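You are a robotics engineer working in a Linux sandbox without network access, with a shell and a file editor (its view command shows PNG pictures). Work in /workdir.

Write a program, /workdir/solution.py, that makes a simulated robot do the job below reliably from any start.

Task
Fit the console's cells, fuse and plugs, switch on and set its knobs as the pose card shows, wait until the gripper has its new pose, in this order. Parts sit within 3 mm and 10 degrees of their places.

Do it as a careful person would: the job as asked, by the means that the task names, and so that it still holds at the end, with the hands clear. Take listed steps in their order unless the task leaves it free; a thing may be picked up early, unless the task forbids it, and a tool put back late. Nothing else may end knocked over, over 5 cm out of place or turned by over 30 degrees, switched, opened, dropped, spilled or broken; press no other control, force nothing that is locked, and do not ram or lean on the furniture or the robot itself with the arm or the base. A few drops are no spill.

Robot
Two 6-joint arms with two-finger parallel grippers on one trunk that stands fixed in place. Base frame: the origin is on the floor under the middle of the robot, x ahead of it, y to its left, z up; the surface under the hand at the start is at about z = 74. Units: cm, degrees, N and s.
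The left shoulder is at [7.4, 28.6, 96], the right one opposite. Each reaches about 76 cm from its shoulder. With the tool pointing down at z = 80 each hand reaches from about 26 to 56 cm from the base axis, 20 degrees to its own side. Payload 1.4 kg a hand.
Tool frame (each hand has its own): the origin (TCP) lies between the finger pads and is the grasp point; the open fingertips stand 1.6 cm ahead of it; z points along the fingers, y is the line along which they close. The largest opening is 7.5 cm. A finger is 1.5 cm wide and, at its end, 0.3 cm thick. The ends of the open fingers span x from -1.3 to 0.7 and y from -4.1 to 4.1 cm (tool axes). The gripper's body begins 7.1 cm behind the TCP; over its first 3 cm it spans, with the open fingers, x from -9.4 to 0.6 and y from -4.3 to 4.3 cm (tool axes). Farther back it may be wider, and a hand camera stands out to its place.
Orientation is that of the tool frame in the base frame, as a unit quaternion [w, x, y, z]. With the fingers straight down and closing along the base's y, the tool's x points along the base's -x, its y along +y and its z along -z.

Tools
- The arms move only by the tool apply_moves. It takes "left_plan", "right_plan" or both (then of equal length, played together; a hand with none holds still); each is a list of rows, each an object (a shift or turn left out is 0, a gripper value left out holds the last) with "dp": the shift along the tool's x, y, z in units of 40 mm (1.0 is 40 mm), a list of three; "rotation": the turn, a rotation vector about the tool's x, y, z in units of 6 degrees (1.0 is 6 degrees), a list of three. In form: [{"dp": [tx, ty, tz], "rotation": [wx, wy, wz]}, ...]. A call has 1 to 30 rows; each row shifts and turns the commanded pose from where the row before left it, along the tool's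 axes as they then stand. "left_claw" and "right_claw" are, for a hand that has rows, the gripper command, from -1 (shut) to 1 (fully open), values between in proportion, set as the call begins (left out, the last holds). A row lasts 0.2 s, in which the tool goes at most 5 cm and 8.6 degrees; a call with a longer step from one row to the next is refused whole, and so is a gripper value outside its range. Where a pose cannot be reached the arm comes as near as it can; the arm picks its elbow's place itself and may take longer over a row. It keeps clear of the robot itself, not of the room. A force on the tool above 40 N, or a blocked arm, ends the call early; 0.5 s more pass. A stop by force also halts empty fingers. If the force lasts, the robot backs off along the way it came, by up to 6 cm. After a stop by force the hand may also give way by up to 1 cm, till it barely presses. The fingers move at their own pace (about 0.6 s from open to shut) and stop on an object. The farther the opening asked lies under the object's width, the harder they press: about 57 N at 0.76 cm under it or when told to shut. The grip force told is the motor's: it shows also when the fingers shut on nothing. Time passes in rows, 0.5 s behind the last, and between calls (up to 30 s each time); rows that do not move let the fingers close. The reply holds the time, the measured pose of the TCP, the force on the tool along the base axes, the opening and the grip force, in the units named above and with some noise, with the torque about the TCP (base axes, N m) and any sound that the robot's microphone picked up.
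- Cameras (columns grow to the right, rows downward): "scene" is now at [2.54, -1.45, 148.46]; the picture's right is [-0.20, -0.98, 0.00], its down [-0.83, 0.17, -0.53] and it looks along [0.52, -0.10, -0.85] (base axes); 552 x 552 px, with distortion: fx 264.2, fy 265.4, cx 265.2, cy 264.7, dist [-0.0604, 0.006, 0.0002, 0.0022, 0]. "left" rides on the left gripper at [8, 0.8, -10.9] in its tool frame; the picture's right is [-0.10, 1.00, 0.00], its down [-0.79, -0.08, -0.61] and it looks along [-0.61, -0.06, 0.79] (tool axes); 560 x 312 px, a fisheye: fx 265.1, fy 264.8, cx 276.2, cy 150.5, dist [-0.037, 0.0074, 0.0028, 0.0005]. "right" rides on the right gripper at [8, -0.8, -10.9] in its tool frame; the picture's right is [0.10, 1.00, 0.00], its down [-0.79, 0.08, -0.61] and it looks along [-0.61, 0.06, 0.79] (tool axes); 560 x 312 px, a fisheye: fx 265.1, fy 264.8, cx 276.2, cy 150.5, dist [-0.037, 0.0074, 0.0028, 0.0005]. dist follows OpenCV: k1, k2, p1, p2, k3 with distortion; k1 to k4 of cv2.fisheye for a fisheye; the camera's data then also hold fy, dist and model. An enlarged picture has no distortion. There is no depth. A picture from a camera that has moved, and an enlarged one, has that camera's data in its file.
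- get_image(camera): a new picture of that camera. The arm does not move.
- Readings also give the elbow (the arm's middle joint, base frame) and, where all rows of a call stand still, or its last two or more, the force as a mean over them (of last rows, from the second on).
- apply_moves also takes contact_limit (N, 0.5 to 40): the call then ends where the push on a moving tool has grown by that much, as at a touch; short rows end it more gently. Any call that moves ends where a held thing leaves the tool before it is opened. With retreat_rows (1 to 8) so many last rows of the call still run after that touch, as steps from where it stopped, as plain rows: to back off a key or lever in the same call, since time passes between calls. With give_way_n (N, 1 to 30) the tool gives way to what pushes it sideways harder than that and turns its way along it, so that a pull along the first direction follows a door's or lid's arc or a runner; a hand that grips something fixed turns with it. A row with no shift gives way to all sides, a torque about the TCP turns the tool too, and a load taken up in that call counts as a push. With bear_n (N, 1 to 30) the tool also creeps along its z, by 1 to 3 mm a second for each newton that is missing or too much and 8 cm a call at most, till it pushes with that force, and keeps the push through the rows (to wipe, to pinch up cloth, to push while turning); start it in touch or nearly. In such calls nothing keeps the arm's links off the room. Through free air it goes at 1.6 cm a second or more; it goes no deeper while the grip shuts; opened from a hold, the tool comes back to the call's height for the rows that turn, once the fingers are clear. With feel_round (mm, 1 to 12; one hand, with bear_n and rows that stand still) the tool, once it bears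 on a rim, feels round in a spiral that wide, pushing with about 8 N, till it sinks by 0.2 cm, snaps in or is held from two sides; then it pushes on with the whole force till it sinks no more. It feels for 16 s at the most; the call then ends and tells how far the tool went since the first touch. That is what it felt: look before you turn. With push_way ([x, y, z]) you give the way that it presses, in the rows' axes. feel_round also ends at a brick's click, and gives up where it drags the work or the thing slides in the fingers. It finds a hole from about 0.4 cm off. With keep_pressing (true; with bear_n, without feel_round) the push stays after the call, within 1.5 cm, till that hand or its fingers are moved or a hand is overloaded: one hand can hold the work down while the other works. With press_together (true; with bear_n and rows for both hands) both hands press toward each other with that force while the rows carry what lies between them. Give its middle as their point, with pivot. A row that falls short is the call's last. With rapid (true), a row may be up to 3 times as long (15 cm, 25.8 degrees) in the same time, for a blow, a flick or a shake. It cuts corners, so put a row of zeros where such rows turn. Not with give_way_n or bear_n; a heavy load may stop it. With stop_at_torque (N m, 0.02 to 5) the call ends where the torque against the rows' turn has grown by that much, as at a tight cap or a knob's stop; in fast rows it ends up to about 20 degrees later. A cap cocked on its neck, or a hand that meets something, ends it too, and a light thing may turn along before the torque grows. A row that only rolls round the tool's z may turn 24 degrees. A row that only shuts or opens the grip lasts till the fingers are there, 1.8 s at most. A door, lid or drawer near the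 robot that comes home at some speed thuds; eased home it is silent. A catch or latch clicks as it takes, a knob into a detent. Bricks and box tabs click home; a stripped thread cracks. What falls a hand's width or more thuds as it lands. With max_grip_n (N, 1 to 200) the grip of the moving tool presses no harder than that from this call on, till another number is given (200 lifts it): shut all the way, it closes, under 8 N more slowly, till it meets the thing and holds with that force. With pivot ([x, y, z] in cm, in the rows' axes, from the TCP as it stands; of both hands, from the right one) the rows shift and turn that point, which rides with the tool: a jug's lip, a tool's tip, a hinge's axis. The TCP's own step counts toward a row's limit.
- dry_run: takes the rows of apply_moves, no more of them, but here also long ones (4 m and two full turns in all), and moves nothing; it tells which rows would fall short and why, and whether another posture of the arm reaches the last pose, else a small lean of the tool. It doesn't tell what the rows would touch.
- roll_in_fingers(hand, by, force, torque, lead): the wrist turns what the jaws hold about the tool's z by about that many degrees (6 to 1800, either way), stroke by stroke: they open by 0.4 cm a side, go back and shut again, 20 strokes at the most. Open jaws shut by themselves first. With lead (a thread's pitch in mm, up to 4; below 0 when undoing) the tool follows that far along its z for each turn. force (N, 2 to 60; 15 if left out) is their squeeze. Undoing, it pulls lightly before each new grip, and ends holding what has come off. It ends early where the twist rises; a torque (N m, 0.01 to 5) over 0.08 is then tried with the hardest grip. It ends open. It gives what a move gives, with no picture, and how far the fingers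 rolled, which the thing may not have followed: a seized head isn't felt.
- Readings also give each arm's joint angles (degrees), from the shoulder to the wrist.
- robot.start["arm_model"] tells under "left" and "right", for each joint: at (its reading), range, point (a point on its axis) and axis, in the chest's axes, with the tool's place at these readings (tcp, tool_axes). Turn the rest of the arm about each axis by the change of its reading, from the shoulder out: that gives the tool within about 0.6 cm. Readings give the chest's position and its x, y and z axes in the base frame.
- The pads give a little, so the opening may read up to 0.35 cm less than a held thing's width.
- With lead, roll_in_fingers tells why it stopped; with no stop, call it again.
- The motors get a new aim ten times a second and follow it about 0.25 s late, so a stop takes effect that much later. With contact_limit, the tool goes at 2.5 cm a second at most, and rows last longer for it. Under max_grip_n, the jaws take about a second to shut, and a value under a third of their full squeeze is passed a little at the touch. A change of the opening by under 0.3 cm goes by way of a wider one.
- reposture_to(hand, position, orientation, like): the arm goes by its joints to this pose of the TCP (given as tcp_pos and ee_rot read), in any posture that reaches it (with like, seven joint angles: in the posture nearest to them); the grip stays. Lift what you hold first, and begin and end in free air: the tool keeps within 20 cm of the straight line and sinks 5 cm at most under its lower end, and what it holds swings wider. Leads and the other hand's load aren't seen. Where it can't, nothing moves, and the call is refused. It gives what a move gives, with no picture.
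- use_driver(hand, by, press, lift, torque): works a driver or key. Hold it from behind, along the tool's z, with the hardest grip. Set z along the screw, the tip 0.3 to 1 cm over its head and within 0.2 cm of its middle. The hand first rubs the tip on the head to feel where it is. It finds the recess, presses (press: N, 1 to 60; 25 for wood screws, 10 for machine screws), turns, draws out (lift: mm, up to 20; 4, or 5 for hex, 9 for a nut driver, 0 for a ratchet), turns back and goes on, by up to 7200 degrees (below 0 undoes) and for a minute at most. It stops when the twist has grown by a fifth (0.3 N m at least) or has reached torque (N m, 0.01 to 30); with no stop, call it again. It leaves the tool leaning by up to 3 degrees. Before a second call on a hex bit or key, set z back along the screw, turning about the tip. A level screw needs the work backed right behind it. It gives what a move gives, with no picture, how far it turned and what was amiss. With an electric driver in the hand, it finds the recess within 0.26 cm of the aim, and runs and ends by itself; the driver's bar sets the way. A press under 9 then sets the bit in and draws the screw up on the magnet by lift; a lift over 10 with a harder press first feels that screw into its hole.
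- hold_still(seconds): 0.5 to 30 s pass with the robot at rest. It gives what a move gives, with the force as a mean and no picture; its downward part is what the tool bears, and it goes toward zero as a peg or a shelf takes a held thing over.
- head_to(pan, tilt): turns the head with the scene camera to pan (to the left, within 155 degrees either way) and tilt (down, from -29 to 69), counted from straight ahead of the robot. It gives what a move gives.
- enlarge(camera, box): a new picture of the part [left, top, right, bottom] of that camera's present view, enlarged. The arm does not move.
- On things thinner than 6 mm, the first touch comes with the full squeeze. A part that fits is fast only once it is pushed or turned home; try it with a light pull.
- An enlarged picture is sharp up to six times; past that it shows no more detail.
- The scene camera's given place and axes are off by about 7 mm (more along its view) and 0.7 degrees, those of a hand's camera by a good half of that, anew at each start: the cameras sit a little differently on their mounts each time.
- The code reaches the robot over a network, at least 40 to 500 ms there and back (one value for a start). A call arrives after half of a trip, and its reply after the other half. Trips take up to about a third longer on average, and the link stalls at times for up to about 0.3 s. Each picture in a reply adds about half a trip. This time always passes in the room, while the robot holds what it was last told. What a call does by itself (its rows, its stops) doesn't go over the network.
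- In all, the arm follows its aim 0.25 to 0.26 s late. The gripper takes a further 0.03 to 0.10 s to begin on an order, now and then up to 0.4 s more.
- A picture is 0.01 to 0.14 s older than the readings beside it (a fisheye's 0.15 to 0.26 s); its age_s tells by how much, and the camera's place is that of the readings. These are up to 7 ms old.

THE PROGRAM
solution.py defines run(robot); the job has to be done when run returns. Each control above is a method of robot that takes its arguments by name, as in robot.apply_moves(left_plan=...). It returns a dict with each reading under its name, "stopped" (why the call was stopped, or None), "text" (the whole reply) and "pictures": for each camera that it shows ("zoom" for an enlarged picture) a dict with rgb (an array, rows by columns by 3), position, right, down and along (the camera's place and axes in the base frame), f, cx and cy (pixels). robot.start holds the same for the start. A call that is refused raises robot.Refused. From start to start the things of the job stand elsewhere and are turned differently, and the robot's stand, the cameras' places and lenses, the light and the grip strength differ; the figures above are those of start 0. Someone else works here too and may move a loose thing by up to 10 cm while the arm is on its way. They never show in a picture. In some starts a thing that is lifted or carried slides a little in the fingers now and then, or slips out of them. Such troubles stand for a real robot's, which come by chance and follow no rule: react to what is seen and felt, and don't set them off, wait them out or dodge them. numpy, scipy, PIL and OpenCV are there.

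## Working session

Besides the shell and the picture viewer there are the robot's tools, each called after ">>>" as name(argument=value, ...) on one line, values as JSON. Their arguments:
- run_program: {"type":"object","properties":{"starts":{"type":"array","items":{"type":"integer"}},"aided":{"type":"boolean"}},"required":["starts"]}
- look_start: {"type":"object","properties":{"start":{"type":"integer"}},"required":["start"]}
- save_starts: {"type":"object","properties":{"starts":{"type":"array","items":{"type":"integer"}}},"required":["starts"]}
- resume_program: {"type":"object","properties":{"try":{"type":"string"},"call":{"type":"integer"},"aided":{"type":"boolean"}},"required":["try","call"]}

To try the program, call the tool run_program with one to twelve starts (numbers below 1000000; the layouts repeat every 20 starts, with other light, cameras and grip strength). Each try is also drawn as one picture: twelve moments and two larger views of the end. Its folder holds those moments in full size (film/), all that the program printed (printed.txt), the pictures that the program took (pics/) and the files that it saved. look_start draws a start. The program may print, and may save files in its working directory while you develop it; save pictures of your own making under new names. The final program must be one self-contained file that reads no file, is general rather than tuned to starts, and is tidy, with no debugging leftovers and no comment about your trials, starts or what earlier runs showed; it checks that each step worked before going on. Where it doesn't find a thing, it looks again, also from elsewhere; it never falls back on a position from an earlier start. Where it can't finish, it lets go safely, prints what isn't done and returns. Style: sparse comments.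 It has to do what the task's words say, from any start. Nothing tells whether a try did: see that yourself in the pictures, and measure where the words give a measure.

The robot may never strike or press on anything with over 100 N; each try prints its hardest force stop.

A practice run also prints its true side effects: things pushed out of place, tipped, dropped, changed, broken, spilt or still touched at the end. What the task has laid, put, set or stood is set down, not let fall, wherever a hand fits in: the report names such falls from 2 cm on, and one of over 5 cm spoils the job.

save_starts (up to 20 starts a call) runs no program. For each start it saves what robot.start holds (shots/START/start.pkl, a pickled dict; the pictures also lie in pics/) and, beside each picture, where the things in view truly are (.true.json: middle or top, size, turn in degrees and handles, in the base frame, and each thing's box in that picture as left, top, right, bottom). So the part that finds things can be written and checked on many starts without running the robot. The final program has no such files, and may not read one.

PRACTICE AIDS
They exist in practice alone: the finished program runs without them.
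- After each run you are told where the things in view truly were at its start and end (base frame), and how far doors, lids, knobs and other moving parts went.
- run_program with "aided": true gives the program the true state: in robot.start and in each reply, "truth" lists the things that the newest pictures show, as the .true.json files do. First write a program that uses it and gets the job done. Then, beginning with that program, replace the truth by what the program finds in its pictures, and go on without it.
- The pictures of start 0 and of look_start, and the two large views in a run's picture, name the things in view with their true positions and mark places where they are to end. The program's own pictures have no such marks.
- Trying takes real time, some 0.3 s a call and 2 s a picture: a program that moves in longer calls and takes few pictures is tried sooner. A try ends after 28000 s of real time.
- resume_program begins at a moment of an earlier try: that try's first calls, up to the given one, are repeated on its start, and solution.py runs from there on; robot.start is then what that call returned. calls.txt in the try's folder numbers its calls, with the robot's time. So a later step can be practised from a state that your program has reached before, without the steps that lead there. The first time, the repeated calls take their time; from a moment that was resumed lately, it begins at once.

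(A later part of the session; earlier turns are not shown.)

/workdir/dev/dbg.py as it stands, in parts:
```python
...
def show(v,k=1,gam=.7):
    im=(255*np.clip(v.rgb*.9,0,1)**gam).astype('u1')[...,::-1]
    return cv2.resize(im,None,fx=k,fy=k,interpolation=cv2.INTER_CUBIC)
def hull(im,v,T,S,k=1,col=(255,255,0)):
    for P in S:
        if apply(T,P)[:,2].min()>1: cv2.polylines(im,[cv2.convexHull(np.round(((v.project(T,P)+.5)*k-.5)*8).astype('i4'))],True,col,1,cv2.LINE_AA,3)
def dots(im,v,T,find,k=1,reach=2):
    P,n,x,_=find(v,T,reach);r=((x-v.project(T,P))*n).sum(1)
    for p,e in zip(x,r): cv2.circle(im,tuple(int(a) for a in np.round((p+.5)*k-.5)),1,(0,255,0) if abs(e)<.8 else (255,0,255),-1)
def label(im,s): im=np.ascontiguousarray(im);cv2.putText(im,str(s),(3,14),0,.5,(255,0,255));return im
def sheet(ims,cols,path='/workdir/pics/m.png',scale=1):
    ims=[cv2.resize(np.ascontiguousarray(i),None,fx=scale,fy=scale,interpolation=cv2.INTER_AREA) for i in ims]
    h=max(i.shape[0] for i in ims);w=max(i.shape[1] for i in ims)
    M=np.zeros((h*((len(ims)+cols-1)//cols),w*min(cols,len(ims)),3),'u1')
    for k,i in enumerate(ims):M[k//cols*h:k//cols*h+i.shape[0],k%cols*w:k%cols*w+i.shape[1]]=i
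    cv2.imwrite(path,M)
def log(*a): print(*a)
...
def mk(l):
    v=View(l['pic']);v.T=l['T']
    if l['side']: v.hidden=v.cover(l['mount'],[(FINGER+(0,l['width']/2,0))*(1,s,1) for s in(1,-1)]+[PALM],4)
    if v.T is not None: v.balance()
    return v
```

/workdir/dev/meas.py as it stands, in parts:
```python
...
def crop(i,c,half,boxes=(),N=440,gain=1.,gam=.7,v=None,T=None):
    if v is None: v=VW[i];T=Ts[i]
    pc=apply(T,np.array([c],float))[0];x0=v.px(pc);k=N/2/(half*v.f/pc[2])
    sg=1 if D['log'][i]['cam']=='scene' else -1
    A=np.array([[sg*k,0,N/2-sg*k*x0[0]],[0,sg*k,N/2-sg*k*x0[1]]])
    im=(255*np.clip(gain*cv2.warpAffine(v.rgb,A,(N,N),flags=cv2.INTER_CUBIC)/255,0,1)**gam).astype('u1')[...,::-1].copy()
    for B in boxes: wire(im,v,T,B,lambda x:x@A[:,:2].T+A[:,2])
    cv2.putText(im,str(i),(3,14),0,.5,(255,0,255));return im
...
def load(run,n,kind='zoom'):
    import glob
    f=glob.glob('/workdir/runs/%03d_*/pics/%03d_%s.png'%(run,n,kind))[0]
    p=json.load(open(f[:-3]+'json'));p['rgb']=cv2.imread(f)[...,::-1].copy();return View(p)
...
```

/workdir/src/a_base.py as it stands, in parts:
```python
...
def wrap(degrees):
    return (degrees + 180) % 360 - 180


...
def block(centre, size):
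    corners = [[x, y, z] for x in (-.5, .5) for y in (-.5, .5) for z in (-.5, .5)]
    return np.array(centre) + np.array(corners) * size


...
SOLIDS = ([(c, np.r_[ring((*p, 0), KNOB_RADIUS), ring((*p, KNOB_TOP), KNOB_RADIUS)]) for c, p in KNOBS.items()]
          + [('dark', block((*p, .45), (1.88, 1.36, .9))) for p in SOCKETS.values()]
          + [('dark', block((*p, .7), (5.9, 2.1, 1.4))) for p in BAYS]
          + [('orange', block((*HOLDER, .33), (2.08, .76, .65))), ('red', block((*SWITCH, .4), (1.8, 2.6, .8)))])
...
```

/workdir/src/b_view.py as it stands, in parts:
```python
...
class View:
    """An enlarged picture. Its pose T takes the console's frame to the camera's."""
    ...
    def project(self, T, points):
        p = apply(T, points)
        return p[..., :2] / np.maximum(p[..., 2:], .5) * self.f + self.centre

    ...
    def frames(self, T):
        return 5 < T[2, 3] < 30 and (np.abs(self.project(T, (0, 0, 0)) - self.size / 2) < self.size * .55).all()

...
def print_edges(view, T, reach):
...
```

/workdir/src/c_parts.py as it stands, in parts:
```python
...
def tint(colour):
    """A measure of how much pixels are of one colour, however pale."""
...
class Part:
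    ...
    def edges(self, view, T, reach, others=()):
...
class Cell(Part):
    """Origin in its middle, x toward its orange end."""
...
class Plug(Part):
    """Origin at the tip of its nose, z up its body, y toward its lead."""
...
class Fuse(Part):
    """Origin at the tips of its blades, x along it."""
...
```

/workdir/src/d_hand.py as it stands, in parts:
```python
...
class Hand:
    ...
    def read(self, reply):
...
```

```bash
cd /workdir; sed -n '/== take fuse/,$p' runs/017_start10/printed.txt | head -60 | cut -c1-220; grep -h "Trying\|>> call" runs/017_start1*/printed.txt | grep -v "heard: snap" | cut -c1-200
```

```text
== take fuse left lean 30
    recheck fuse 84 99 84 99 [-0.   -0.01  0.01  0.19  0.02  0.36]
  guide [ 0.27  0.24 -2.64] [ 0.11 -0.03 -0.34] (126, 0.83)
    nudge [ 0.35  1.39  1.07 -2.54  0.    0.  ] err [-0.09 -0.16  0.17  0.02  0.08  0.09] F [ 0.14 -0.42  1.2 ]
    recheck fuse 87 104 87 104 [-0.    0.02 -0.01  0.1   0.06  0.17]
  guide [ 0.14  0.07 -1.17] [-0.02 -0.08 -0.11] (114, 0.81)
    nudge [ 0.16  0.    1.84 -2.35  0.    0.  ] err [ 0.2   0.12  0.15 -0.39  0.18  0.07] F [ 0.71 -0.28  0.9 ]
    recheck fuse 84 107 85 108 [ 0.   -0.03  0.02  0.07 -0.13  0.33]
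  guide [-0.18 -0.04 -0.26] [-0.54 -0.36  0.1 ] (106, 0.78)
    nudge [-0.18 -0.    0.72 -1.02  0.    0.  ] err [-0.28  0.03 -0.22  0.34 -0.16 -0.13] F [-0.7   1.98 -0.3 ]
    recheck fuse 80 108 78 108 [-0.   -0.03  0.02  0.03 -0.08  0.41]
  guide [-0.12 -0.01 -0.05] [-0.73 -0.35  0.17] (105, 0.78)
held off [-0.08  0.12 -0.06  0.25  0.77 -0.18] width 1.82
    recheck fuse 49 108 81 100 [-0.03  0.29  0.14 23.91  2.83 -1.34]
    odd [ 0.    0.    1.56 -1.1   0.    0.  ]
    recheck fuse 82 100 85 108 [ -0.02  -0.63   0.48 -21.66  -0.6   -0.94]
  guide [ 0.18 -0.1  -2.03] [-18.49  -5.18  -0.44] (204, 0.84)
    nudge [   0.14  299.98 -612.54  331.77    0.      0.  ] err [  -0.05 -310.54  618.72 -318.88    0.15   -0.21] F [ 0.42 -2.55 -0.6 ]
    odd [  0.11 -49.46 101.28 -41.12   0.     0.  ]
    recheck fuse 83 100 45 103 [  0.06  -0.33  -0.87 -13.14  -1.93   0.27]
  guide [-1.44  5.61 -7.47] [-9.92 -2.89 -0.33] (214, 1.0)
    nudge [   0.19  117.99 -224.87  117.21    0.      0.  ] err [   0.33 -168.58  348.64 -181.86    0.45    0.59] F [-0.49  1.34 -0.2 ]
    odd [-110.54   55.16   25.21  -62.61   13.9  -102.05]
    recheck fuse 63 100 90 104 [ -0.    -0.48   0.4  -13.08  -1.3   -0.79]
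  guide [-10.7   37.17   6.81] [11.53  0.63  0.21] None
    nudge [ -2.82  31.92 -83.48  40.4   -2.87  -2.2 ] err [-0.93 -2.67  2.1  -1.07 -0.53 -0.16] F [ 1.41 -1.7  -0.6 ]
    odd [ 0.69  2.67 -2.1   1.07  0.45  0.  ]
    recheck fuse 61 104 73 101 [ 0.08 -0.36  0.21 -6.91 -2.49 -1.63]
  guide [-0.61  9.36 -6.89] [-1.68 -0.89 -0.2 ] (175, 1.0)
    nudge [  2.9   28.02 -39.18  12.75   0.73   2.63] err [ 0.    0.42 -1.82  0.49 -0.5   0.01] F [ 0.42 -1.84 -0.2 ]
    odd [ 0.24 -0.42  1.82 -0.49  0.58  0.15]
    recheck fuse 67 104 68 107 [ 0.02  0.02 -0.03 -0.76 -0.7  -0.51]
  guide [-1.03  2.58 -1.33] [-0.82  0.19 -0.15] (207, 0.74)
    nudge [ -0.22  34.94 -70.49  36.34   0.    -0.53] err [  0.01 -56.99 116.92 -70.56  -1.24  -0.19] F [0.37 7.85 1.2 ]
    recheck fuse 81 104 85 107 [ 0.03  0.05 -0.06 -1.85 -0.83 -0.65]
  guide [-2.57  4.07 -0.61] [-9.21 -0.64  2.36] (168, 1.0)
    nudge [ -0.47  19.07 -40.68  30.55   2.71   0.59] err [-0.1   1.18 -0.18  8.97 -0.49  0.75] F [ 2.95 -6.94 -0.8 ]
    recheck fuse 77 104 75 107 [ 0.03  0.14 -0.13 -2.03 -0.83 -0.31]
  guide [-1.65  6.66 -0.18] [ 8.21  2.23 -0.96] (133, 1.0)
    nudge [  0.34  22.45 -47.42  16.52  -0.43  -0.54] err [ -0.   -28.47  59.87 -25.32   0.28   0.27] F [-2.12  1.14  2.6 ]
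    odd [ 0.24 -2.02  2.56 -6.63 -0.36 -0.43]
    recheck fuse 67 104 70 107 [ 0.04  0.08 -0.09 -2.29 -1.05 -0.47]
  guide [-1.54  6.64  0.16] [ 6.   1.4 -0.7] (132, 1.0)
    nudge [  0.36  17.19 -36.78  13.45  -0.4    0.  ] err [-0.29 -9.47 21.32 -3.34  0.69  0.16] F [-0.36 -3.89  3.2 ]
    recheck fuse 68 104 70 108 [ 0.03  0.04 -0.04 -0.46 -1.17 -0.59]
  guide [-1.54  6.67  0.08] [ 8.64  1.96 -0.81] (131, 1.0)
    nudge [  0.28  25.92 -55.18  20.43  -0.6    0.  ] err [ -0.26 -40.16  83.8  -41.35   0.6    0.15] F [-1.7  -1.13  3.7 ]
    odd [ 0.26 -0.83  0.17 -1.64 -0.68  0.  ]
    recheck fuse 76 104 80 108 [ 0.04  0.09 -0.09 -1.95 -1.02 -0.58]
  guide [-1.52  6.58  0.31] [ 2.18 -0.   -0.9 ] (132, 1.0)
    nudge [  0.26  17.44 -36.94  17.42  -0.65   0.  ] err [-0.25 -2.38  6.57  4.32  0.69 -0.  ] F [ 1.25 -9.2  -0.8 ]
    recheck fuse 72 104 74 108 [ 0.04  0.09 -0.08 -0.86 -1.48 -0.83]
  guide [-1.57  6.65  0.04] [ 8.39  1.89 -1.17] (131, 1.0)
Trying again: the left hand does not come to its place
    odd [  0.     6.54 -11.86  11.78   0.61  -0.23]
    odd [ 0.    0.   -0.39  0.01  1.02 -0.18]
    recheck fuse 95 104 98 107 [ 0.02  0.07 -0.07 -1.03 -0.55 -0.02]
  guide [-0.66 -0.11 -1.77] [-2.23  0.57  0.2 ] (84, 0.98)
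    nudge [ -0.13  16.01 -30.44  16.19   1.57   0.  ] err [  0.05 -21.51  45.79 -23.48  -0.22   0.06] F [-1.75  5.03 -1.3 ]
    recheck fuse 74 104 93 102 [ 0.03  0.45 -0.17 14.56 -0.85 -0.13]
   >> call 4 get_image  ['taken']
   >> call 7 get_image  ['taken']
Trying again: the left hand does not come to its place
Trying again: no fuse is in sight
Trying again: the fuse is not where it was
Trying again: no fuse is in sight
Trying again: the fuse is not where it was
Trying again: no fuse is in sight
   >> call 4 get_image  ['taken']
   >> call 7 get_image  ['taken']
   >> call 304 apply_moves stopped in row 14 (right hand): the arm was blocked; the commanded pose is now the measured one ['stopped in row 14 (right hand): the arm was blocked; the commanded pose is 
   >> call 458 apply_moves  ['heard: click']
   >> call 4 get_image  ['taken']
   >> call 7 get_image  ['taken']
Trying again: no cell is in sight
Trying again: no cell is in sight
Trying again: the green plug is not where it was
Trying again: the green plug is not where it was
Trying again: the green plug is not where it was
Trying again: the green plug is not where it was
Trying again: the green plug is not where it was
Trying again: the green plug is not where it was
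   >> call 4 get_image  ['taken']
   >> call 7 get_image  ['taken']
   >> call 453 apply_moves  ['heard: click']
```

View /workdir/runs/017_start10/film.png

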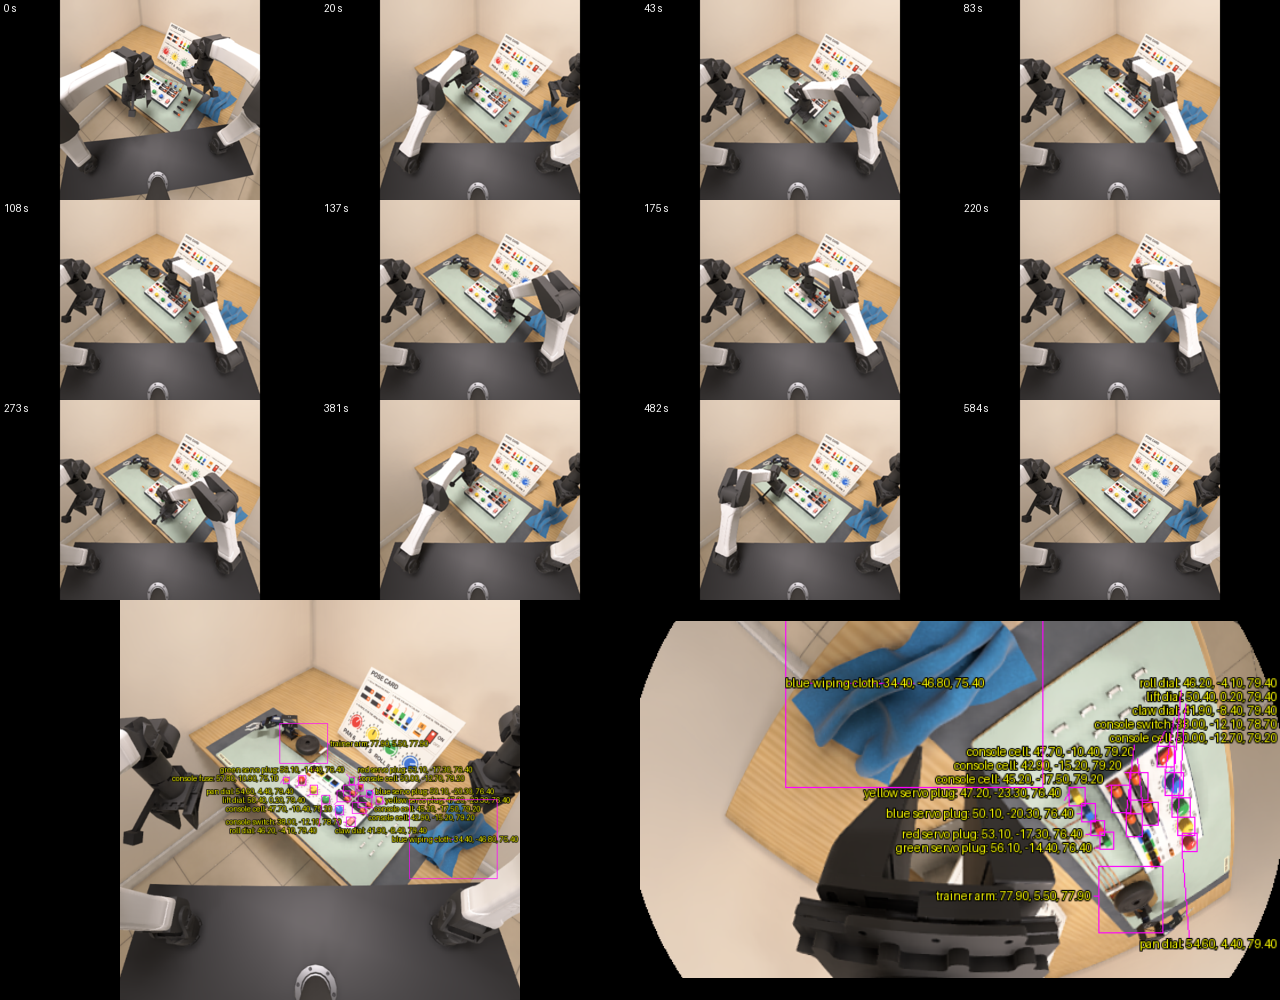

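```bash
cd /workdir && cat >> dev/dbg.py <<'E'
def loadlog(n,s=None): return pickle.load(open(glob.glob('/workdir/runs/%03d_start%s/log.pkl'%(n,'*' if s is None else s))[0],'rb'))
def mkpart(name,T=np.eye(4)): return Cell(T) if name=='cell' else Fuse(T) if name=='fuse' else Plug(name.split()[0],T)
def overlay(l,i='',k=1,crop=None):
    v=mk(l);im=show(v,k)
    if v.T is not None:
        hull(im,v,v.T,[s for _,s in SOLIDS]+[block((0,0,0),(29,14.4,0))],k,(255,255,0))
        for n,T in l['loose'] or []: hull(im,v,v.T@T,mkpart(n).solids,k,(0,255,0))
    if l['part']: hull(im,v,l['mount']@l['held'],mkpart(l['part']).solids,k,(255,0,255))
    if crop: im=im[crop[1]*k:crop[3]*k,crop[0]*k:crop[2]*k]
    return label(im,'%s %s %s'%(i,l['tag'],l['n']))
E
cat > /tmp/a.py <<'E'
exec(open('/workdir/dev/dbg.py').read())
L=loadlog(17,10)
i=[k for k,l in enumerate(L) if l['part']=='fuse'][0]
sheet([overlay(L[k],k,2,(180,200,380,400)) for k in range(i-2,i+4)],3)
E
python3 /tmp/a.py
```

```text
(no output)
```

View /workdir/pics/m.png

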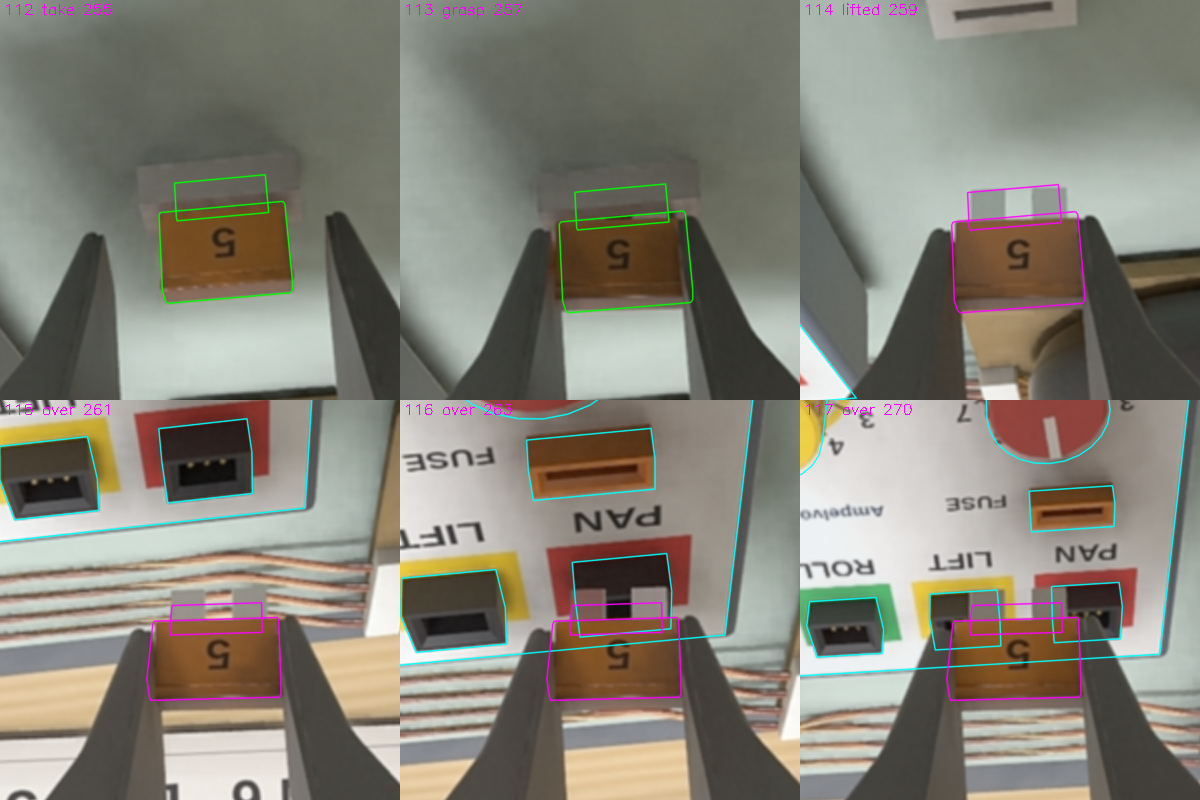

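```bash
cd /workdir && cat > /tmp/a.py <<'E'
exec(open('/workdir/dev/dbg.py').read())
L=loadlog(17,10)
sheet([label(show(mk(L[k]),4)[275*4:370*4,235*4:340*4],k) for k in (112,113,114,115,116,117)],3)
E
python3 /tmp/a.py
```

```text
(no output)
```

View /workdir/pics/m.png

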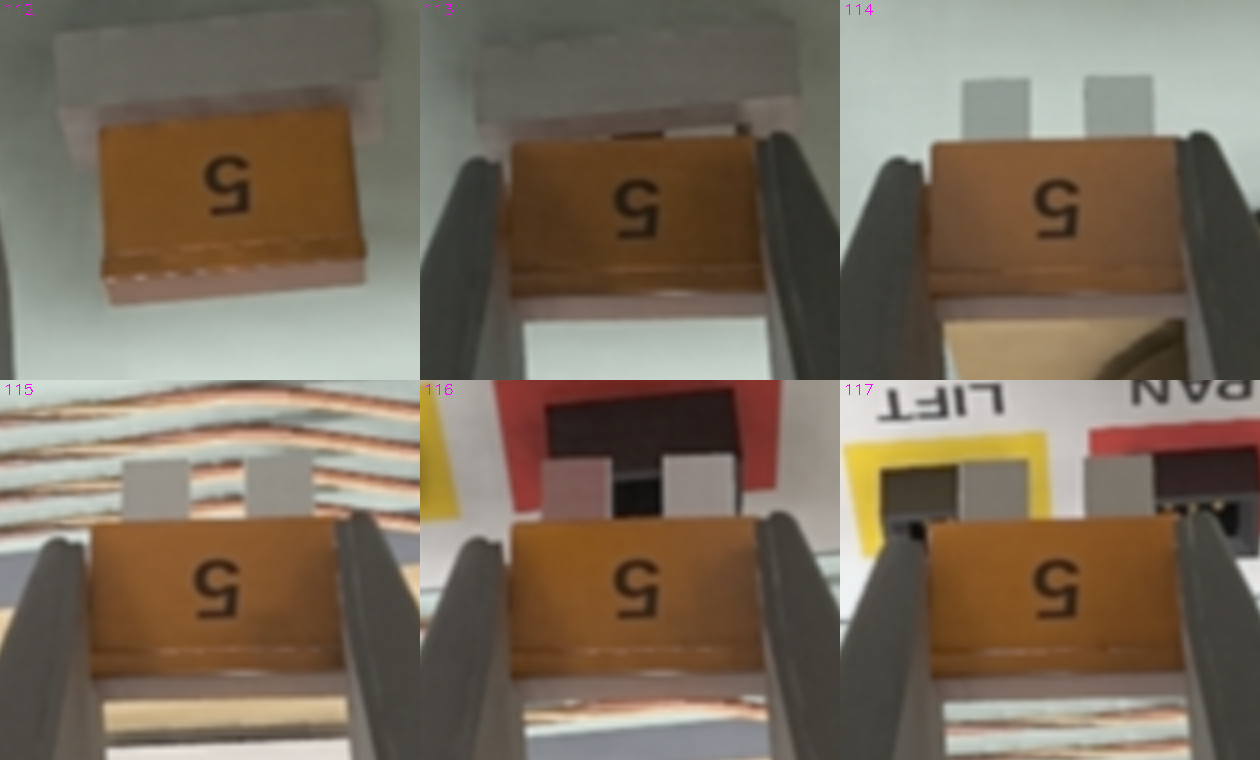

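```bash
cd /workdir && grep -v "nudge\|odd\|guide\|recheck" runs/017_start12/printed.txt | head -75 | cut -c1-160; for r in 016_start9 017_start11 017_start12 017_start13; do echo $r; sed -n '/== take fuse/,/^after/p' runs/$r/printed.txt | grep -A4 "held off" | cut -c1-150; done
```

```text
   >> call 4 get_image  ['taken']
card {'red': np.float64(6.021076779615849), 'yellow': np.float64(4.9933588961983935), 'green': np.float64(8.00772697040167), 'blue': np.float64(7.00754416021636
   >> call 7 get_image  ['taken']
cell [21.52 -1.44 -2.3 ] 0.1 0.68
cell [21.46  3.06 -2.3 ] -180.0 0.66
cell [21.52  7.56 -2.3 ] 0.2 0.67
red plug [ 5.19 10.83 -3.31] -0.6 0.97
yellow plug [13.6 10.8 -3.3] 1.6 0.82
green plug [ 1.   10.81 -3.31] -4.1 0.77
blue plug [ 9.39 10.83 -3.31] 0.1 0.97
fuse [-19.52  -3.97  -3.35] -0.2 1.0
calibrate [-0.16 -0.17 -0.09] [ 0.03  0.06 -0.07] 0.9574468085106383
calibrate [-0.22  0.1  -0.2 ] [ 0.07  0.01 -0.36] 0.9787234042553191
== take cell right lean 0
held off [-0.22 -0.08 -0.05 -0.01 -0.07  0.29] width 1.25
  down [-0.07  0.01 -0.71  0.12  0.47 -0.17] [-1.84  0.7   0.3 ]
  down [-0.07 -0.01 -0.63  0.12  0.47 -0.17] [-2.83  0.56  2.6 ]
  press 6 [-0.08  0.02 -0.5   0.16  0.51 -0.2 ] [ 0.8  -0.47  4.69]
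   >> call 57 apply_moves  ['heard: snap']
  press 12 [-0.07  0.01 -0.01  0.22  0.56 -0.16] [-0.38  0.28 10.35]
after 0.4
== take cell right lean 0
held off [-0.16 -0.13 -0.06  0.07 -0.55 -0.23] width 1.25
  down [ 0.05 -0.08 -1.28 -0.38 -0.37  0.21] [-1.35  1.48  0.  ]
  down [-0.01  0.01 -0.6  -0.42 -0.34  0.1 ] [-0.5   0.78  0.2 ]
  down [ 0.03 -0.   -0.51 -0.43 -0.38  0.09] [-1.42  0.56  1.5 ]
  press 6 [ 0.04  0.   -0.31 -0.44 -0.53  0.1 ] [-1.25  0.62  6.66]
   >> call 98 apply_moves  ['heard: snap']
  press 12 [ 0.04  0.03  0.17 -0.35 -0.32  0.13] [ 0.7  -0.53 11.3 ]
after 0.4253731343283582
== take cell right lean 0
held off [ 0.   -0.01  0.03 -0.58  1.01 -0.15] width 1.29
  down [-0.33 -0.01 -0.13 -0.02  0.02  0.41] [ 0.21  0.07 -0.2 ]
  down [-0.22 -0.02 -0.02 -0.11 -0.44  0.47] [-1.63  0.06  3.4 ]
== take cell right lean 0
held off [-0.08  0.05  0.   -0.15  0.22 -0.16] width 1.29
  down [-0.02 -0.14 -1.01 -0.58 -0.88  0.29] [0.14 0.42 1.  ]
  down [ 0.1  -0.04 -0.64 -0.31 -0.28  0.1 ] [ 2.05 -1.19 -1.  ]
  down [ 0.04  0.   -0.49 -0.3  -0.24  0.09] [-1.56  0.42  1.3 ]
  press 6 [ 0.04  0.   -0.35 -0.28 -0.28  0.06] [ 0.62 -0.49  5.04]
   >> call 177 apply_moves  ['heard: snap']
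  press 12 [ 0.05  0.01  0.11 -0.19 -0.13  0.08] [-0.87  1.06 10.96]
after 0.42857142857142855
Trying again: no cell is in sight
red plug [ 5.19 10.83 -3.31] -0.8 0.97
yellow plug [13.6  10.81 -3.3 ] 1.1 0.89
green plug [ 0.99 10.83 -3.31] 1.1 0.83
blue plug [ 9.39 10.83 -3.31] -0.0 0.97
fuse [-19.52  -3.97  -3.35] 0.0 1.0
Trying again: no cell is in sight
cell [21.53 -5.95 -2.3 ] 0.1 0.71
red plug [ 5.18 10.89 -3.3 ] 2.5 0.96
yellow plug [13.6  10.83 -3.3 ] -0.4 0.88
green plug [ 1.   10.84 -3.31] 1.5 0.73
blue plug [ 9.38 10.87 -3.3 ] 0.8 1.0
fuse [-19.56  -3.94  -3.35] 0.4 1.0
== take cell right lean 0
held off [ 0.22  0.01 -0.03  0.12  0.05  0.07] width 1.29
  down [-0.03 -0.02 -1.05 -0.22 -0.15  0.03] [ 3.19 -1.05  1.3 ]
  down [-0.12  0.02 -0.81 -0.27 -0.1   0.06] [-0.64  0.92  1.4 ]
  down [-0.12  0.01 -0.71 -0.4  -0.2   0.05] [-1.7   0.56  3.4 ]
  press 6 [-0.12  0.02 -0.58 -0.33 -0.24  0.02] [0.78 0.07 6.7 ]
   >> call 222 apply_moves  ['heard: snap']
  press 12 [-0.12  0.01 -0.13 -0.31 -0.06  0.02] [-0.56  0.34 11.67]
after 0.43283582089552236
== take fuse left lean 27
held off [-0.15  0.03 -0.08 -0.11  0.52 -0.22] width 1.85
  down [ 0.02 -0.08 -0.44  0.02  0.13 -0.1 ] [0.14 1.7  3.1 ]
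  press 6 [-0.02 -0.02 -0.32  0.22  0.23 -0.08] [0.1  1.35 5.62]
   >> call 258 apply_moves  ['heard: snap']
  press 12 [-0.04 -0.02  0.2   0.44  0.45 -0.06] [-0.53  1.99 10.83]
after 0.2857142857142857
== take red plug right lean 33
held off [ 0.08 -0.    0.   -0.2   0.19  0.19] width 1.09
  down [ 0.08  0.   -0.59 -0.04 -0.31 -0.07] [-1.35  0.77  1.4 ]
016_start9
held off [-0.09 -0.01 -0.05  0.21  0.34  0.21] width 1.82
    recheck fuse 62 113 66 111 [ 0.01 -0.    0.17 16.34  0.39  0.42]
    odd [ 0.    0.   -1.07  0.63  0.11  0.  ]
    recheck fuse 92 113 93 113 [ 0.02  0.09 -0.02  2.9  -1.05 -1.03]
  guide [ 0.1   0.03 -1.53] [-0.06  0.14  0.07] (190, 0.81)
017_start11
held off [ 0.02 -0.01  0.15  0.13  0.42 -0.16] width 1.82
    recheck fuse 74 105 85 97 [0.07 0.   0.05 1.14 1.13 1.  ]
    recheck fuse 62 105 37 105 [-0.01 -0.38 -0.71 -0.95 -0.87 -0.7 ]
  guide [-0.17 -0.01 -1.37] [0.45 0.01 0.31] (195, 0.86)
    nudge [-0.16 -0.    1.91 -2.02  0.    0.  ] err [-0.    0.32 -0.71  0.43  0.09 -0.02] F [ 0.08  1.48 -0.6 ]
017_start12
held off [-0.15  0.03 -0.08 -0.11  0.52 -0.22] width 1.85
    recheck fuse 88 107 95 100 [ 0.01 -0.28  0.25  7.02  1.31 -0.53]
    odd [ 0.    0.6  -1.58  0.55  0.    0.  ]
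    recheck fuse 85 107 87 100 [ 0.01 -0.21  0.18  5.27  1.48  0.07]
  guide [-0.   -0.12 -1.96] [-0.07  0.09 -0.07] (202, 0.82)
017_start13
held off [ 0.03 -0.02 -0.06  0.46  0.87 -0.18] width 1.82
    recheck fuse 65 109 70 103 [ 0.02  0.34  0.08 23.08  0.39  0.76]
    recheck fuse 57 109 28 105 [ 0.01  0.24 -0.54  8.61  0.14  0.14]
  guide [ 0.21 -0.31 -2.38] [-0.6  -0.1  -0.22] (206, 0.83)
    nudge [ 0.09  0.    3.   -2.24  0.    0.  ] err [ 0.04 -0.06 -0.4   0.14 -0.01 -0.02] F [-0.15  1.55  0.2 ]
```

```bash
cd /workdir && cat > /tmp/a.py <<'E'
exec(open('/workdir/dev/dbg.py').read())
L=loadlog(17,12)
i=[k for k,l in enumerate(L) if l['part']=='yellow plug'][-1]
sheet([overlay(L[k],k) for k in [1]+list(range(i+2,i+7))],3,scale=.8)
E
python3 /tmp/a.py
```

```text
(no output)
```

View /workdir/pics/m.png

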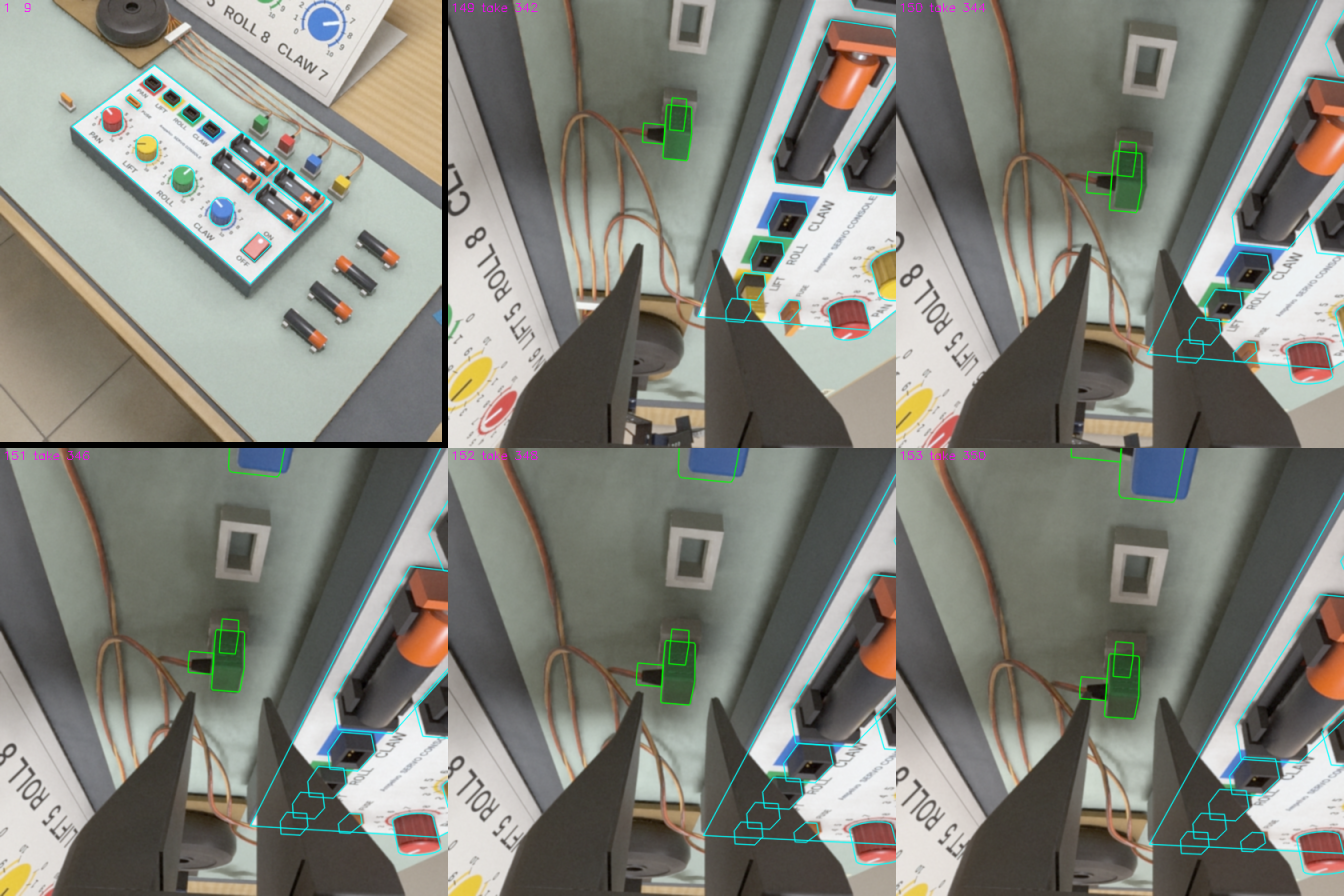

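```bash
cd /workdir && sed -n '/== take green/,$p' runs/017_start12/printed.txt | grep -v "nudge\|odd" | head -24 | cut -c1-150; cat > /tmp/a.py <<'E'
exec(open('/workdir/dev/dbg.py').read())
L=loadlog(17,12)
ims=[]
for k in (149,150,151,153):
    l=L[k];v=mk(l);im=show(v,1)
    parts=[mkpart(n,T) for n,T in l['loose']]
    dots(im,v,v.T,print_edges,1,6)
    P,n,x,t=print_edges(v,v.T,6);print(k,'print',len(P),t,(np.abs(((x-v.project(v.T,P))*n).sum(1))<1.2).sum())
    for p in parts:
        if v.frames(v.T@p.T):
            f=lambda v,T,r:p.edges(v,T,r,parts)
            dots(im,v,v.T@p.T,f,1,6);P,n,x,t=f(v,v.T@p.T,6);print('  ',p.name,len(P),t,(np.abs(((x-v.project(v.T@p.T,P))*n).sum(1))<1.2).sum())
    ims.append(label(im,k))
sheet(ims,2)
E
python3 /tmp/a.py
```

```text
== take green plug right lean 21
    recheck green plug 0 108 99 107 [-0.07 -0.23 -0.22 -0.38 -0.09 -0.39]
  guide [ 0.2  -0.16 -3.52] [-0.85 -0.82 -0.42] None
    recheck green plug 51 110 79 110 [-0.06  0.04  0.02 -0.56 -0.06 -0.66]
  guide [-0.14  0.07 -1.86] [-0.66 -0.32 -0.54] None
    recheck green plug 55 114 56 113 [-0.03 -0.04 -0.06  0.08  0.01  1.5 ]
  guide [ 0.13 -0.04 -1.07] [-0.34 -0.28  0.18] None
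    recheck green plug 20 115 51 114 [-0.07 -0.08 -0.05  0.28  0.02  1.17]
Trying again: the green plug is not where it was
green plug [ 1.01 10.82 -3.31] 1.5 0.74
blue plug [ 9.4  10.83 -3.31] 0.1 0.97
== take green plug right lean 21
    recheck green plug 76 107 99 106 [-0.15  0.01 -0.06 -0.59 -0.14 -0.56]
  guide [-0.15 -0.03 -2.93] [-0.57 -0.22 -0.67] None
    recheck green plug 57 111 63 110 [-0.07 -0.03 -0.14  0.31  0.05  1.62]
  guide [-0.09  0.01 -1.38] [-0.12  0.15  0.11] None
    recheck green plug 48 114 50 113 [-0.16 -0.02 -0.08 -0.08  0.02  0.18]
  guide [-0.12  0.07 -0.38] [-0.14 -0.18  0.13] None
    recheck green plug 26 117 47 113 [-0.43 -0.01 -0.21 -1.16 -0.04 -2.04]
Trying again: the green plug is not where it was
green plug [ 0.96 11.   -3.31] -0.8 0.86
blue plug [ 9.38 10.87 -3.3 ] 1.4 0.96
== take green plug right lean 21
    recheck green plug 51 108 89 106 [-0.22 -0.16 -0.26 -1.92 -0.07 -1.39]
149 print 123 133 116
   green plug 95 97 80
150 print 80 85 9
   green plug 69 108 0
151 print 63 67 17
   green plug 80 110 25
153 print 26 33 3
   green plug 52 115 10
```

View /workdir/pics/m.png

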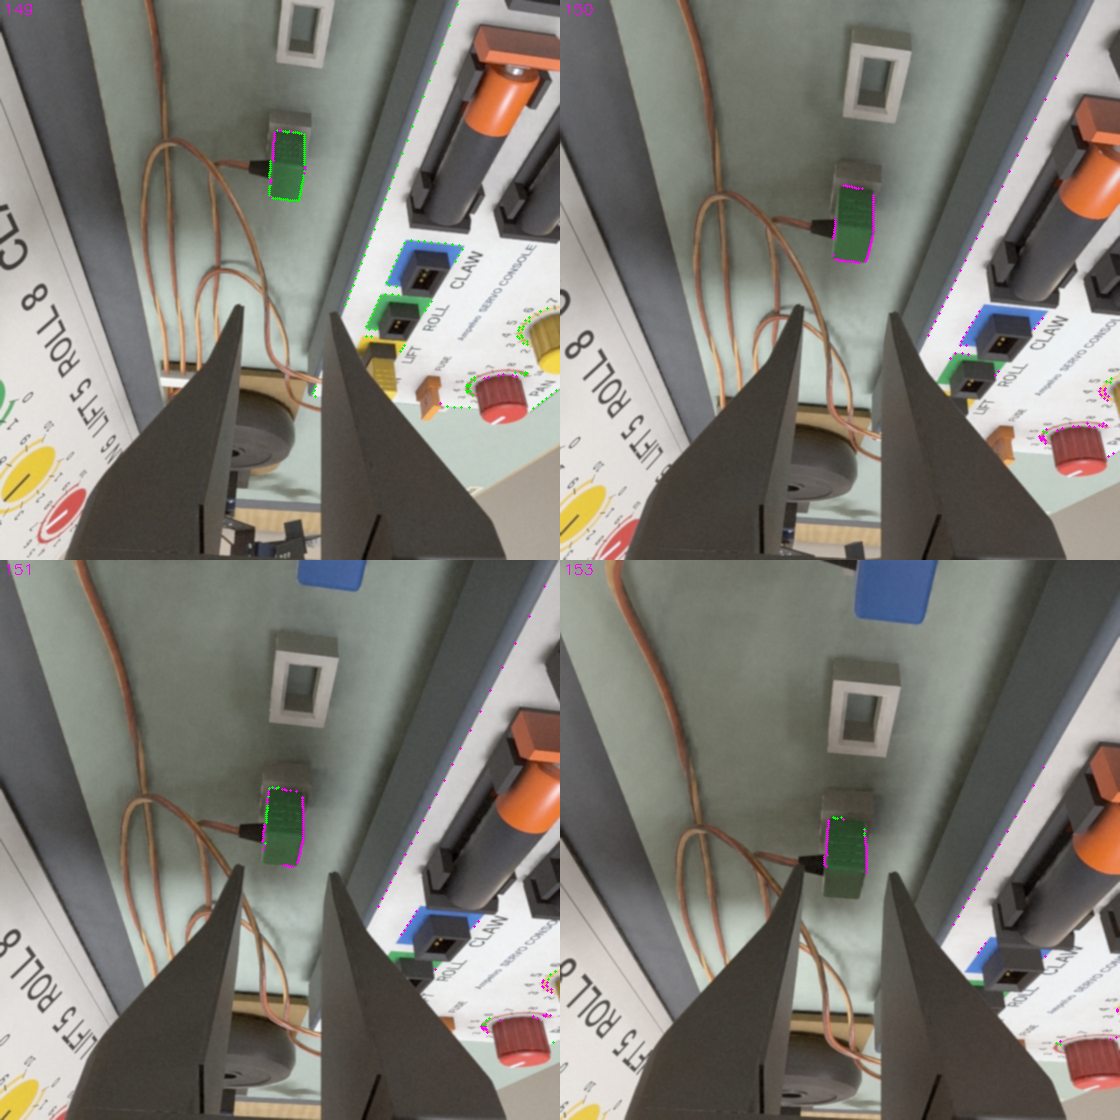

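```bash
cd /workdir && cat > /tmp/a.py <<'E'
exec(open('/workdir/dev/dbg.py').read())
ims=[]
for r,s in ((16,9),(17,11),(17,12),(17,13)):
    L=loadlog(r,s)
    ks=[k for k,l in enumerate(L) if l['part']=='yellow plug'][-1]
    k=[k for k in range(ks+2,len(L)) if L[k]['tag']=='take'][3]
    l=L[k];raw=View(l['pic']);v=mk(l)
    print(s,'gain',(v.rgb/raw.rgb)[100,100],'pic keys',list(l['pic']))
    T=[T for n,T in l['loose'] if n=='green plug'][0]
    c=v.project(v.T@T,(0,0,1.8)).astype(int)
    cr=lambda im:cv2.resize(im[c[1]-75:c[1]+75,c[0]-75:c[0]+75],None,fx=2,fy=2,interpolation=cv2.INTER_NEAREST)
    g=lambda m:np.repeat((255*np.clip(m,0,1)).astype('u1')[...,None],3,2)
    for name,p in (('top',(0,0,2.79)),('face',(.79,0,1.8)),('mat',(0,-1.6,0))):
        px=v.project(v.T@T,p).astype(int);print('  ',name,v.rgb[px[1]-2:px[1]+3,px[0]-2:px[0]+3].mean((0,1)))
    lg=np.log(v.rgb+.02)
    ims+=[cr(show(v)),cr(g(tint('green')(raw.rgb))),cr(g(tint('green')(v.rgb))),cr(g(lg[...,1]-lg[...,[0,2]].mean(2)))]
sheet(ims,4)
E
python3 /tmp/a.py
```

```text
9 gain [0.94 0.96 0.96] pic keys ['position', 'right', 'down', 'along', 'f', 'cx', 'cy', 'age_s', 'rgb']
   top [0.19 0.24 0.16]
   face [0.1  0.24 0.12]
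   mat [0.27 0.3  0.27]
11 gain [0.96 0.96 0.96] pic keys ['position', 'right', 'down', 'along', 'f', 'cx', 'cy', 'age_s', 'rgb']
   top [0.17 0.25 0.16]
   face [0.11 0.28 0.14]
   mat [0.3  0.33 0.31]
12 gain [0.8  0.87 0.95] pic keys ['position', 'right', 'down', 'along', 'f', 'cx', 'cy', 'age_s', 'rgb']
   top [0.15 0.21 0.12]
   face [0.09 0.2  0.1 ]
   mat [0.33 0.36 0.34]
13 gain [0.83 0.87 0.93] pic keys ['position', 'right', 'down', 'along', 'f', 'cx', 'cy', 'age_s', 'rgb']
   top [0.18 0.22 0.15]
   face [0.1  0.22 0.11]
   mat [0.26 0.28 0.25]
```

View /workdir/pics/m.png

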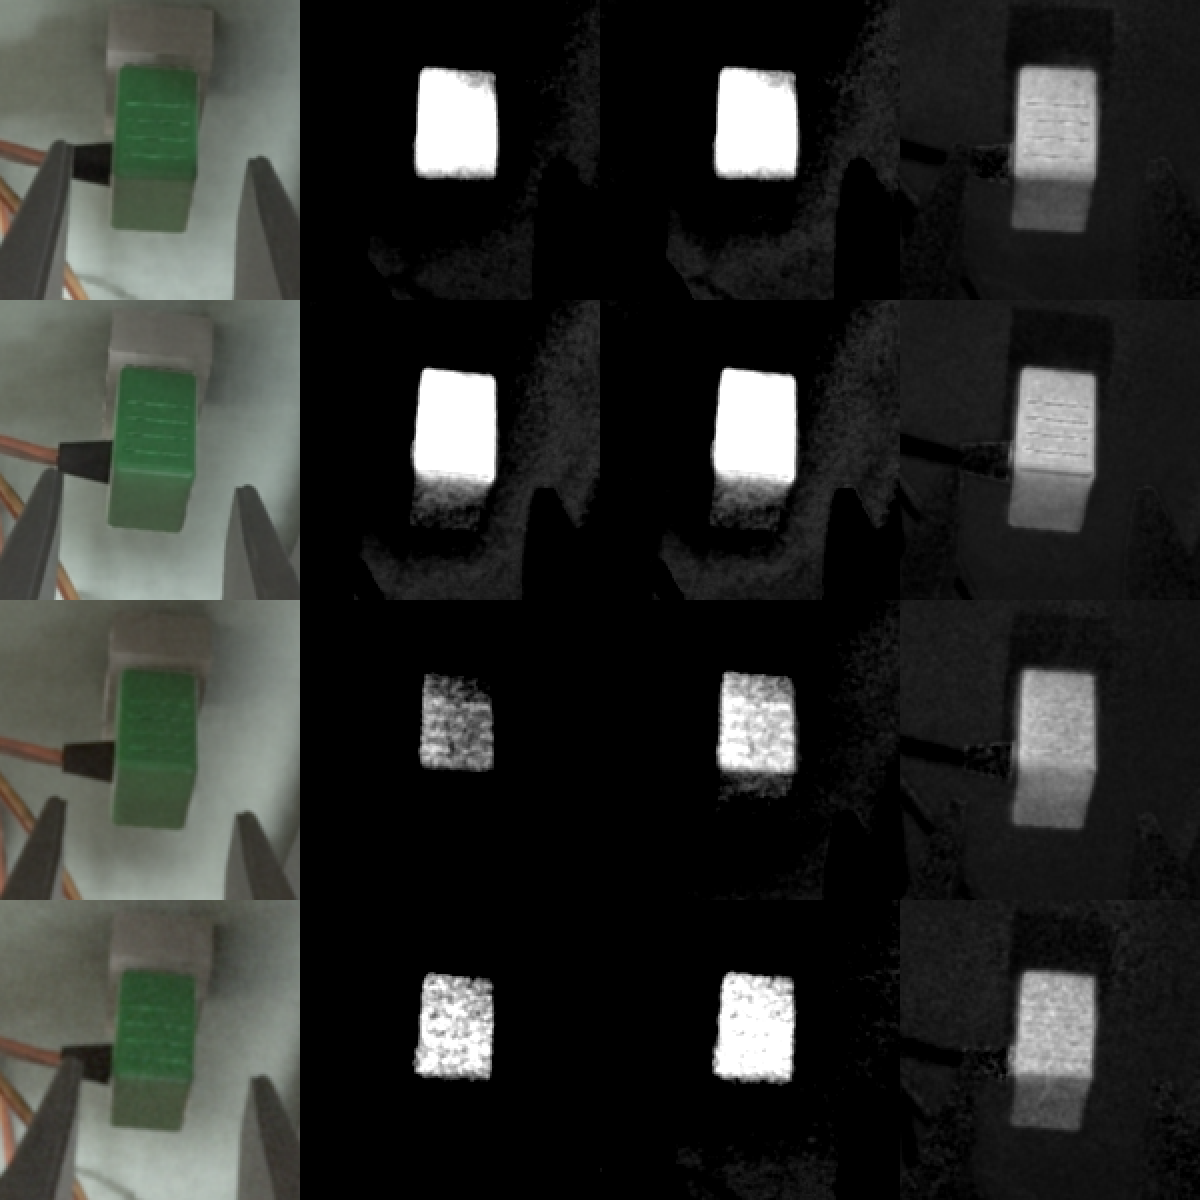

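```bash
cd /workdir && cat > /tmp/a.py <<'E'
exec(open('/workdir/dev/dbg.py').read())
S={}
for r,s in ((16,9),(17,10),(17,11),(17,12),(17,13)):
    L=loadlog(r,s)
    for k,l in enumerate(L):
        if not l['side'] or k%2: continue
        items=[(n,l['T']@T) for n,T in l['loose']]+([(l['part'],l['mount']@l['held'])] if l['part'] else [])
        items=[(n,T) for n,T in items if 8<T[2,3]<20 and abs(T[0,3])<3 and abs(T[1,3])<5]
        if not items: continue
        v=mk(l)
        for n,T in items:
            eye=inv(T)[:3,3]
            pts={'cell':dict(top=(1.6,0,.69)),'fuse':dict(top=(.4,0,1.89),face=(.5,.23*np.sign(eye[1]),1.1))}.get(n,dict(top=(0,0,2.79),face=(.79*np.sign(eye[0]),0,1.8)))
            for name,p in pts.items():
                px=v.project(T,p).astype(int)
                if v.hidden[px[1],px[0]]: continue
                S.setdefault((n,name),[]).append(v.rgb[px[1]-1:px[1]+2,px[0]-1:px[0]+2].mean((0,1)))
for k in sorted(S):
    a=np.log(np.array(S[k])+.03);x=a@np.array([2,-1,-1])/6**.5;y=a@np.array([0,1,-1])/2**.5
    print(k,len(a),'hue',np.percentile(wrap(np.degrees(np.arctan2(y,x))-100)+100,[5,25,50,75,95]).round(),'chroma',np.percentile(np.hypot(x,y),[5,25,50,75,95]))
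E
python3 /tmp/a.py
```

```text
('blue plug', 'face') 45 hue [211. 213. 213. 215. 219.] chroma [0.52 0.63 0.68 0.73 0.79]
('blue plug', 'top') 45 hue [215. 218. 225. 233. 241.] chroma [0.12 0.15 0.22 0.6  0.71]
('cell', 'top') 202 hue [ 7. 16. 18. 22. 26.] chroma [0.32 0.69 0.77 0.92 1.12]
('fuse', 'face') 51 hue [33. 35. 39. 40. 41.] chroma [0.69 0.93 1.1  1.21 1.38]
('fuse', 'top') 51 hue [20. 22. 24. 25. 31.] chroma [0.26 0.27 0.3  0.35 0.73]
('green plug', 'face') 45 hue [ 12. 119. 131. 135. 137.] chroma [0.29 0.5  0.55 0.6  0.66]
('green plug', 'top') 45 hue [ 69.  79.  88. 108. 136.] chroma [0.14 0.15 0.19 0.32 0.52]
('red plug', 'face') 30 hue [3. 4. 5. 6. 9.] chroma [0.77 0.85 0.88 0.91 0.93]
('red plug', 'top') 30 hue [11. 17. 18. 19. 22.] chroma [0.19 0.21 0.22 0.24 0.36]
('yellow plug', 'face') 31 hue [49. 51. 52. 52. 53.] chroma [1.   1.09 1.17 1.23 1.36]
('yellow plug', 'top') 31 hue [36. 39. 41. 42. 45.] chroma [0.3  0.31 0.33 0.35 0.57]
```

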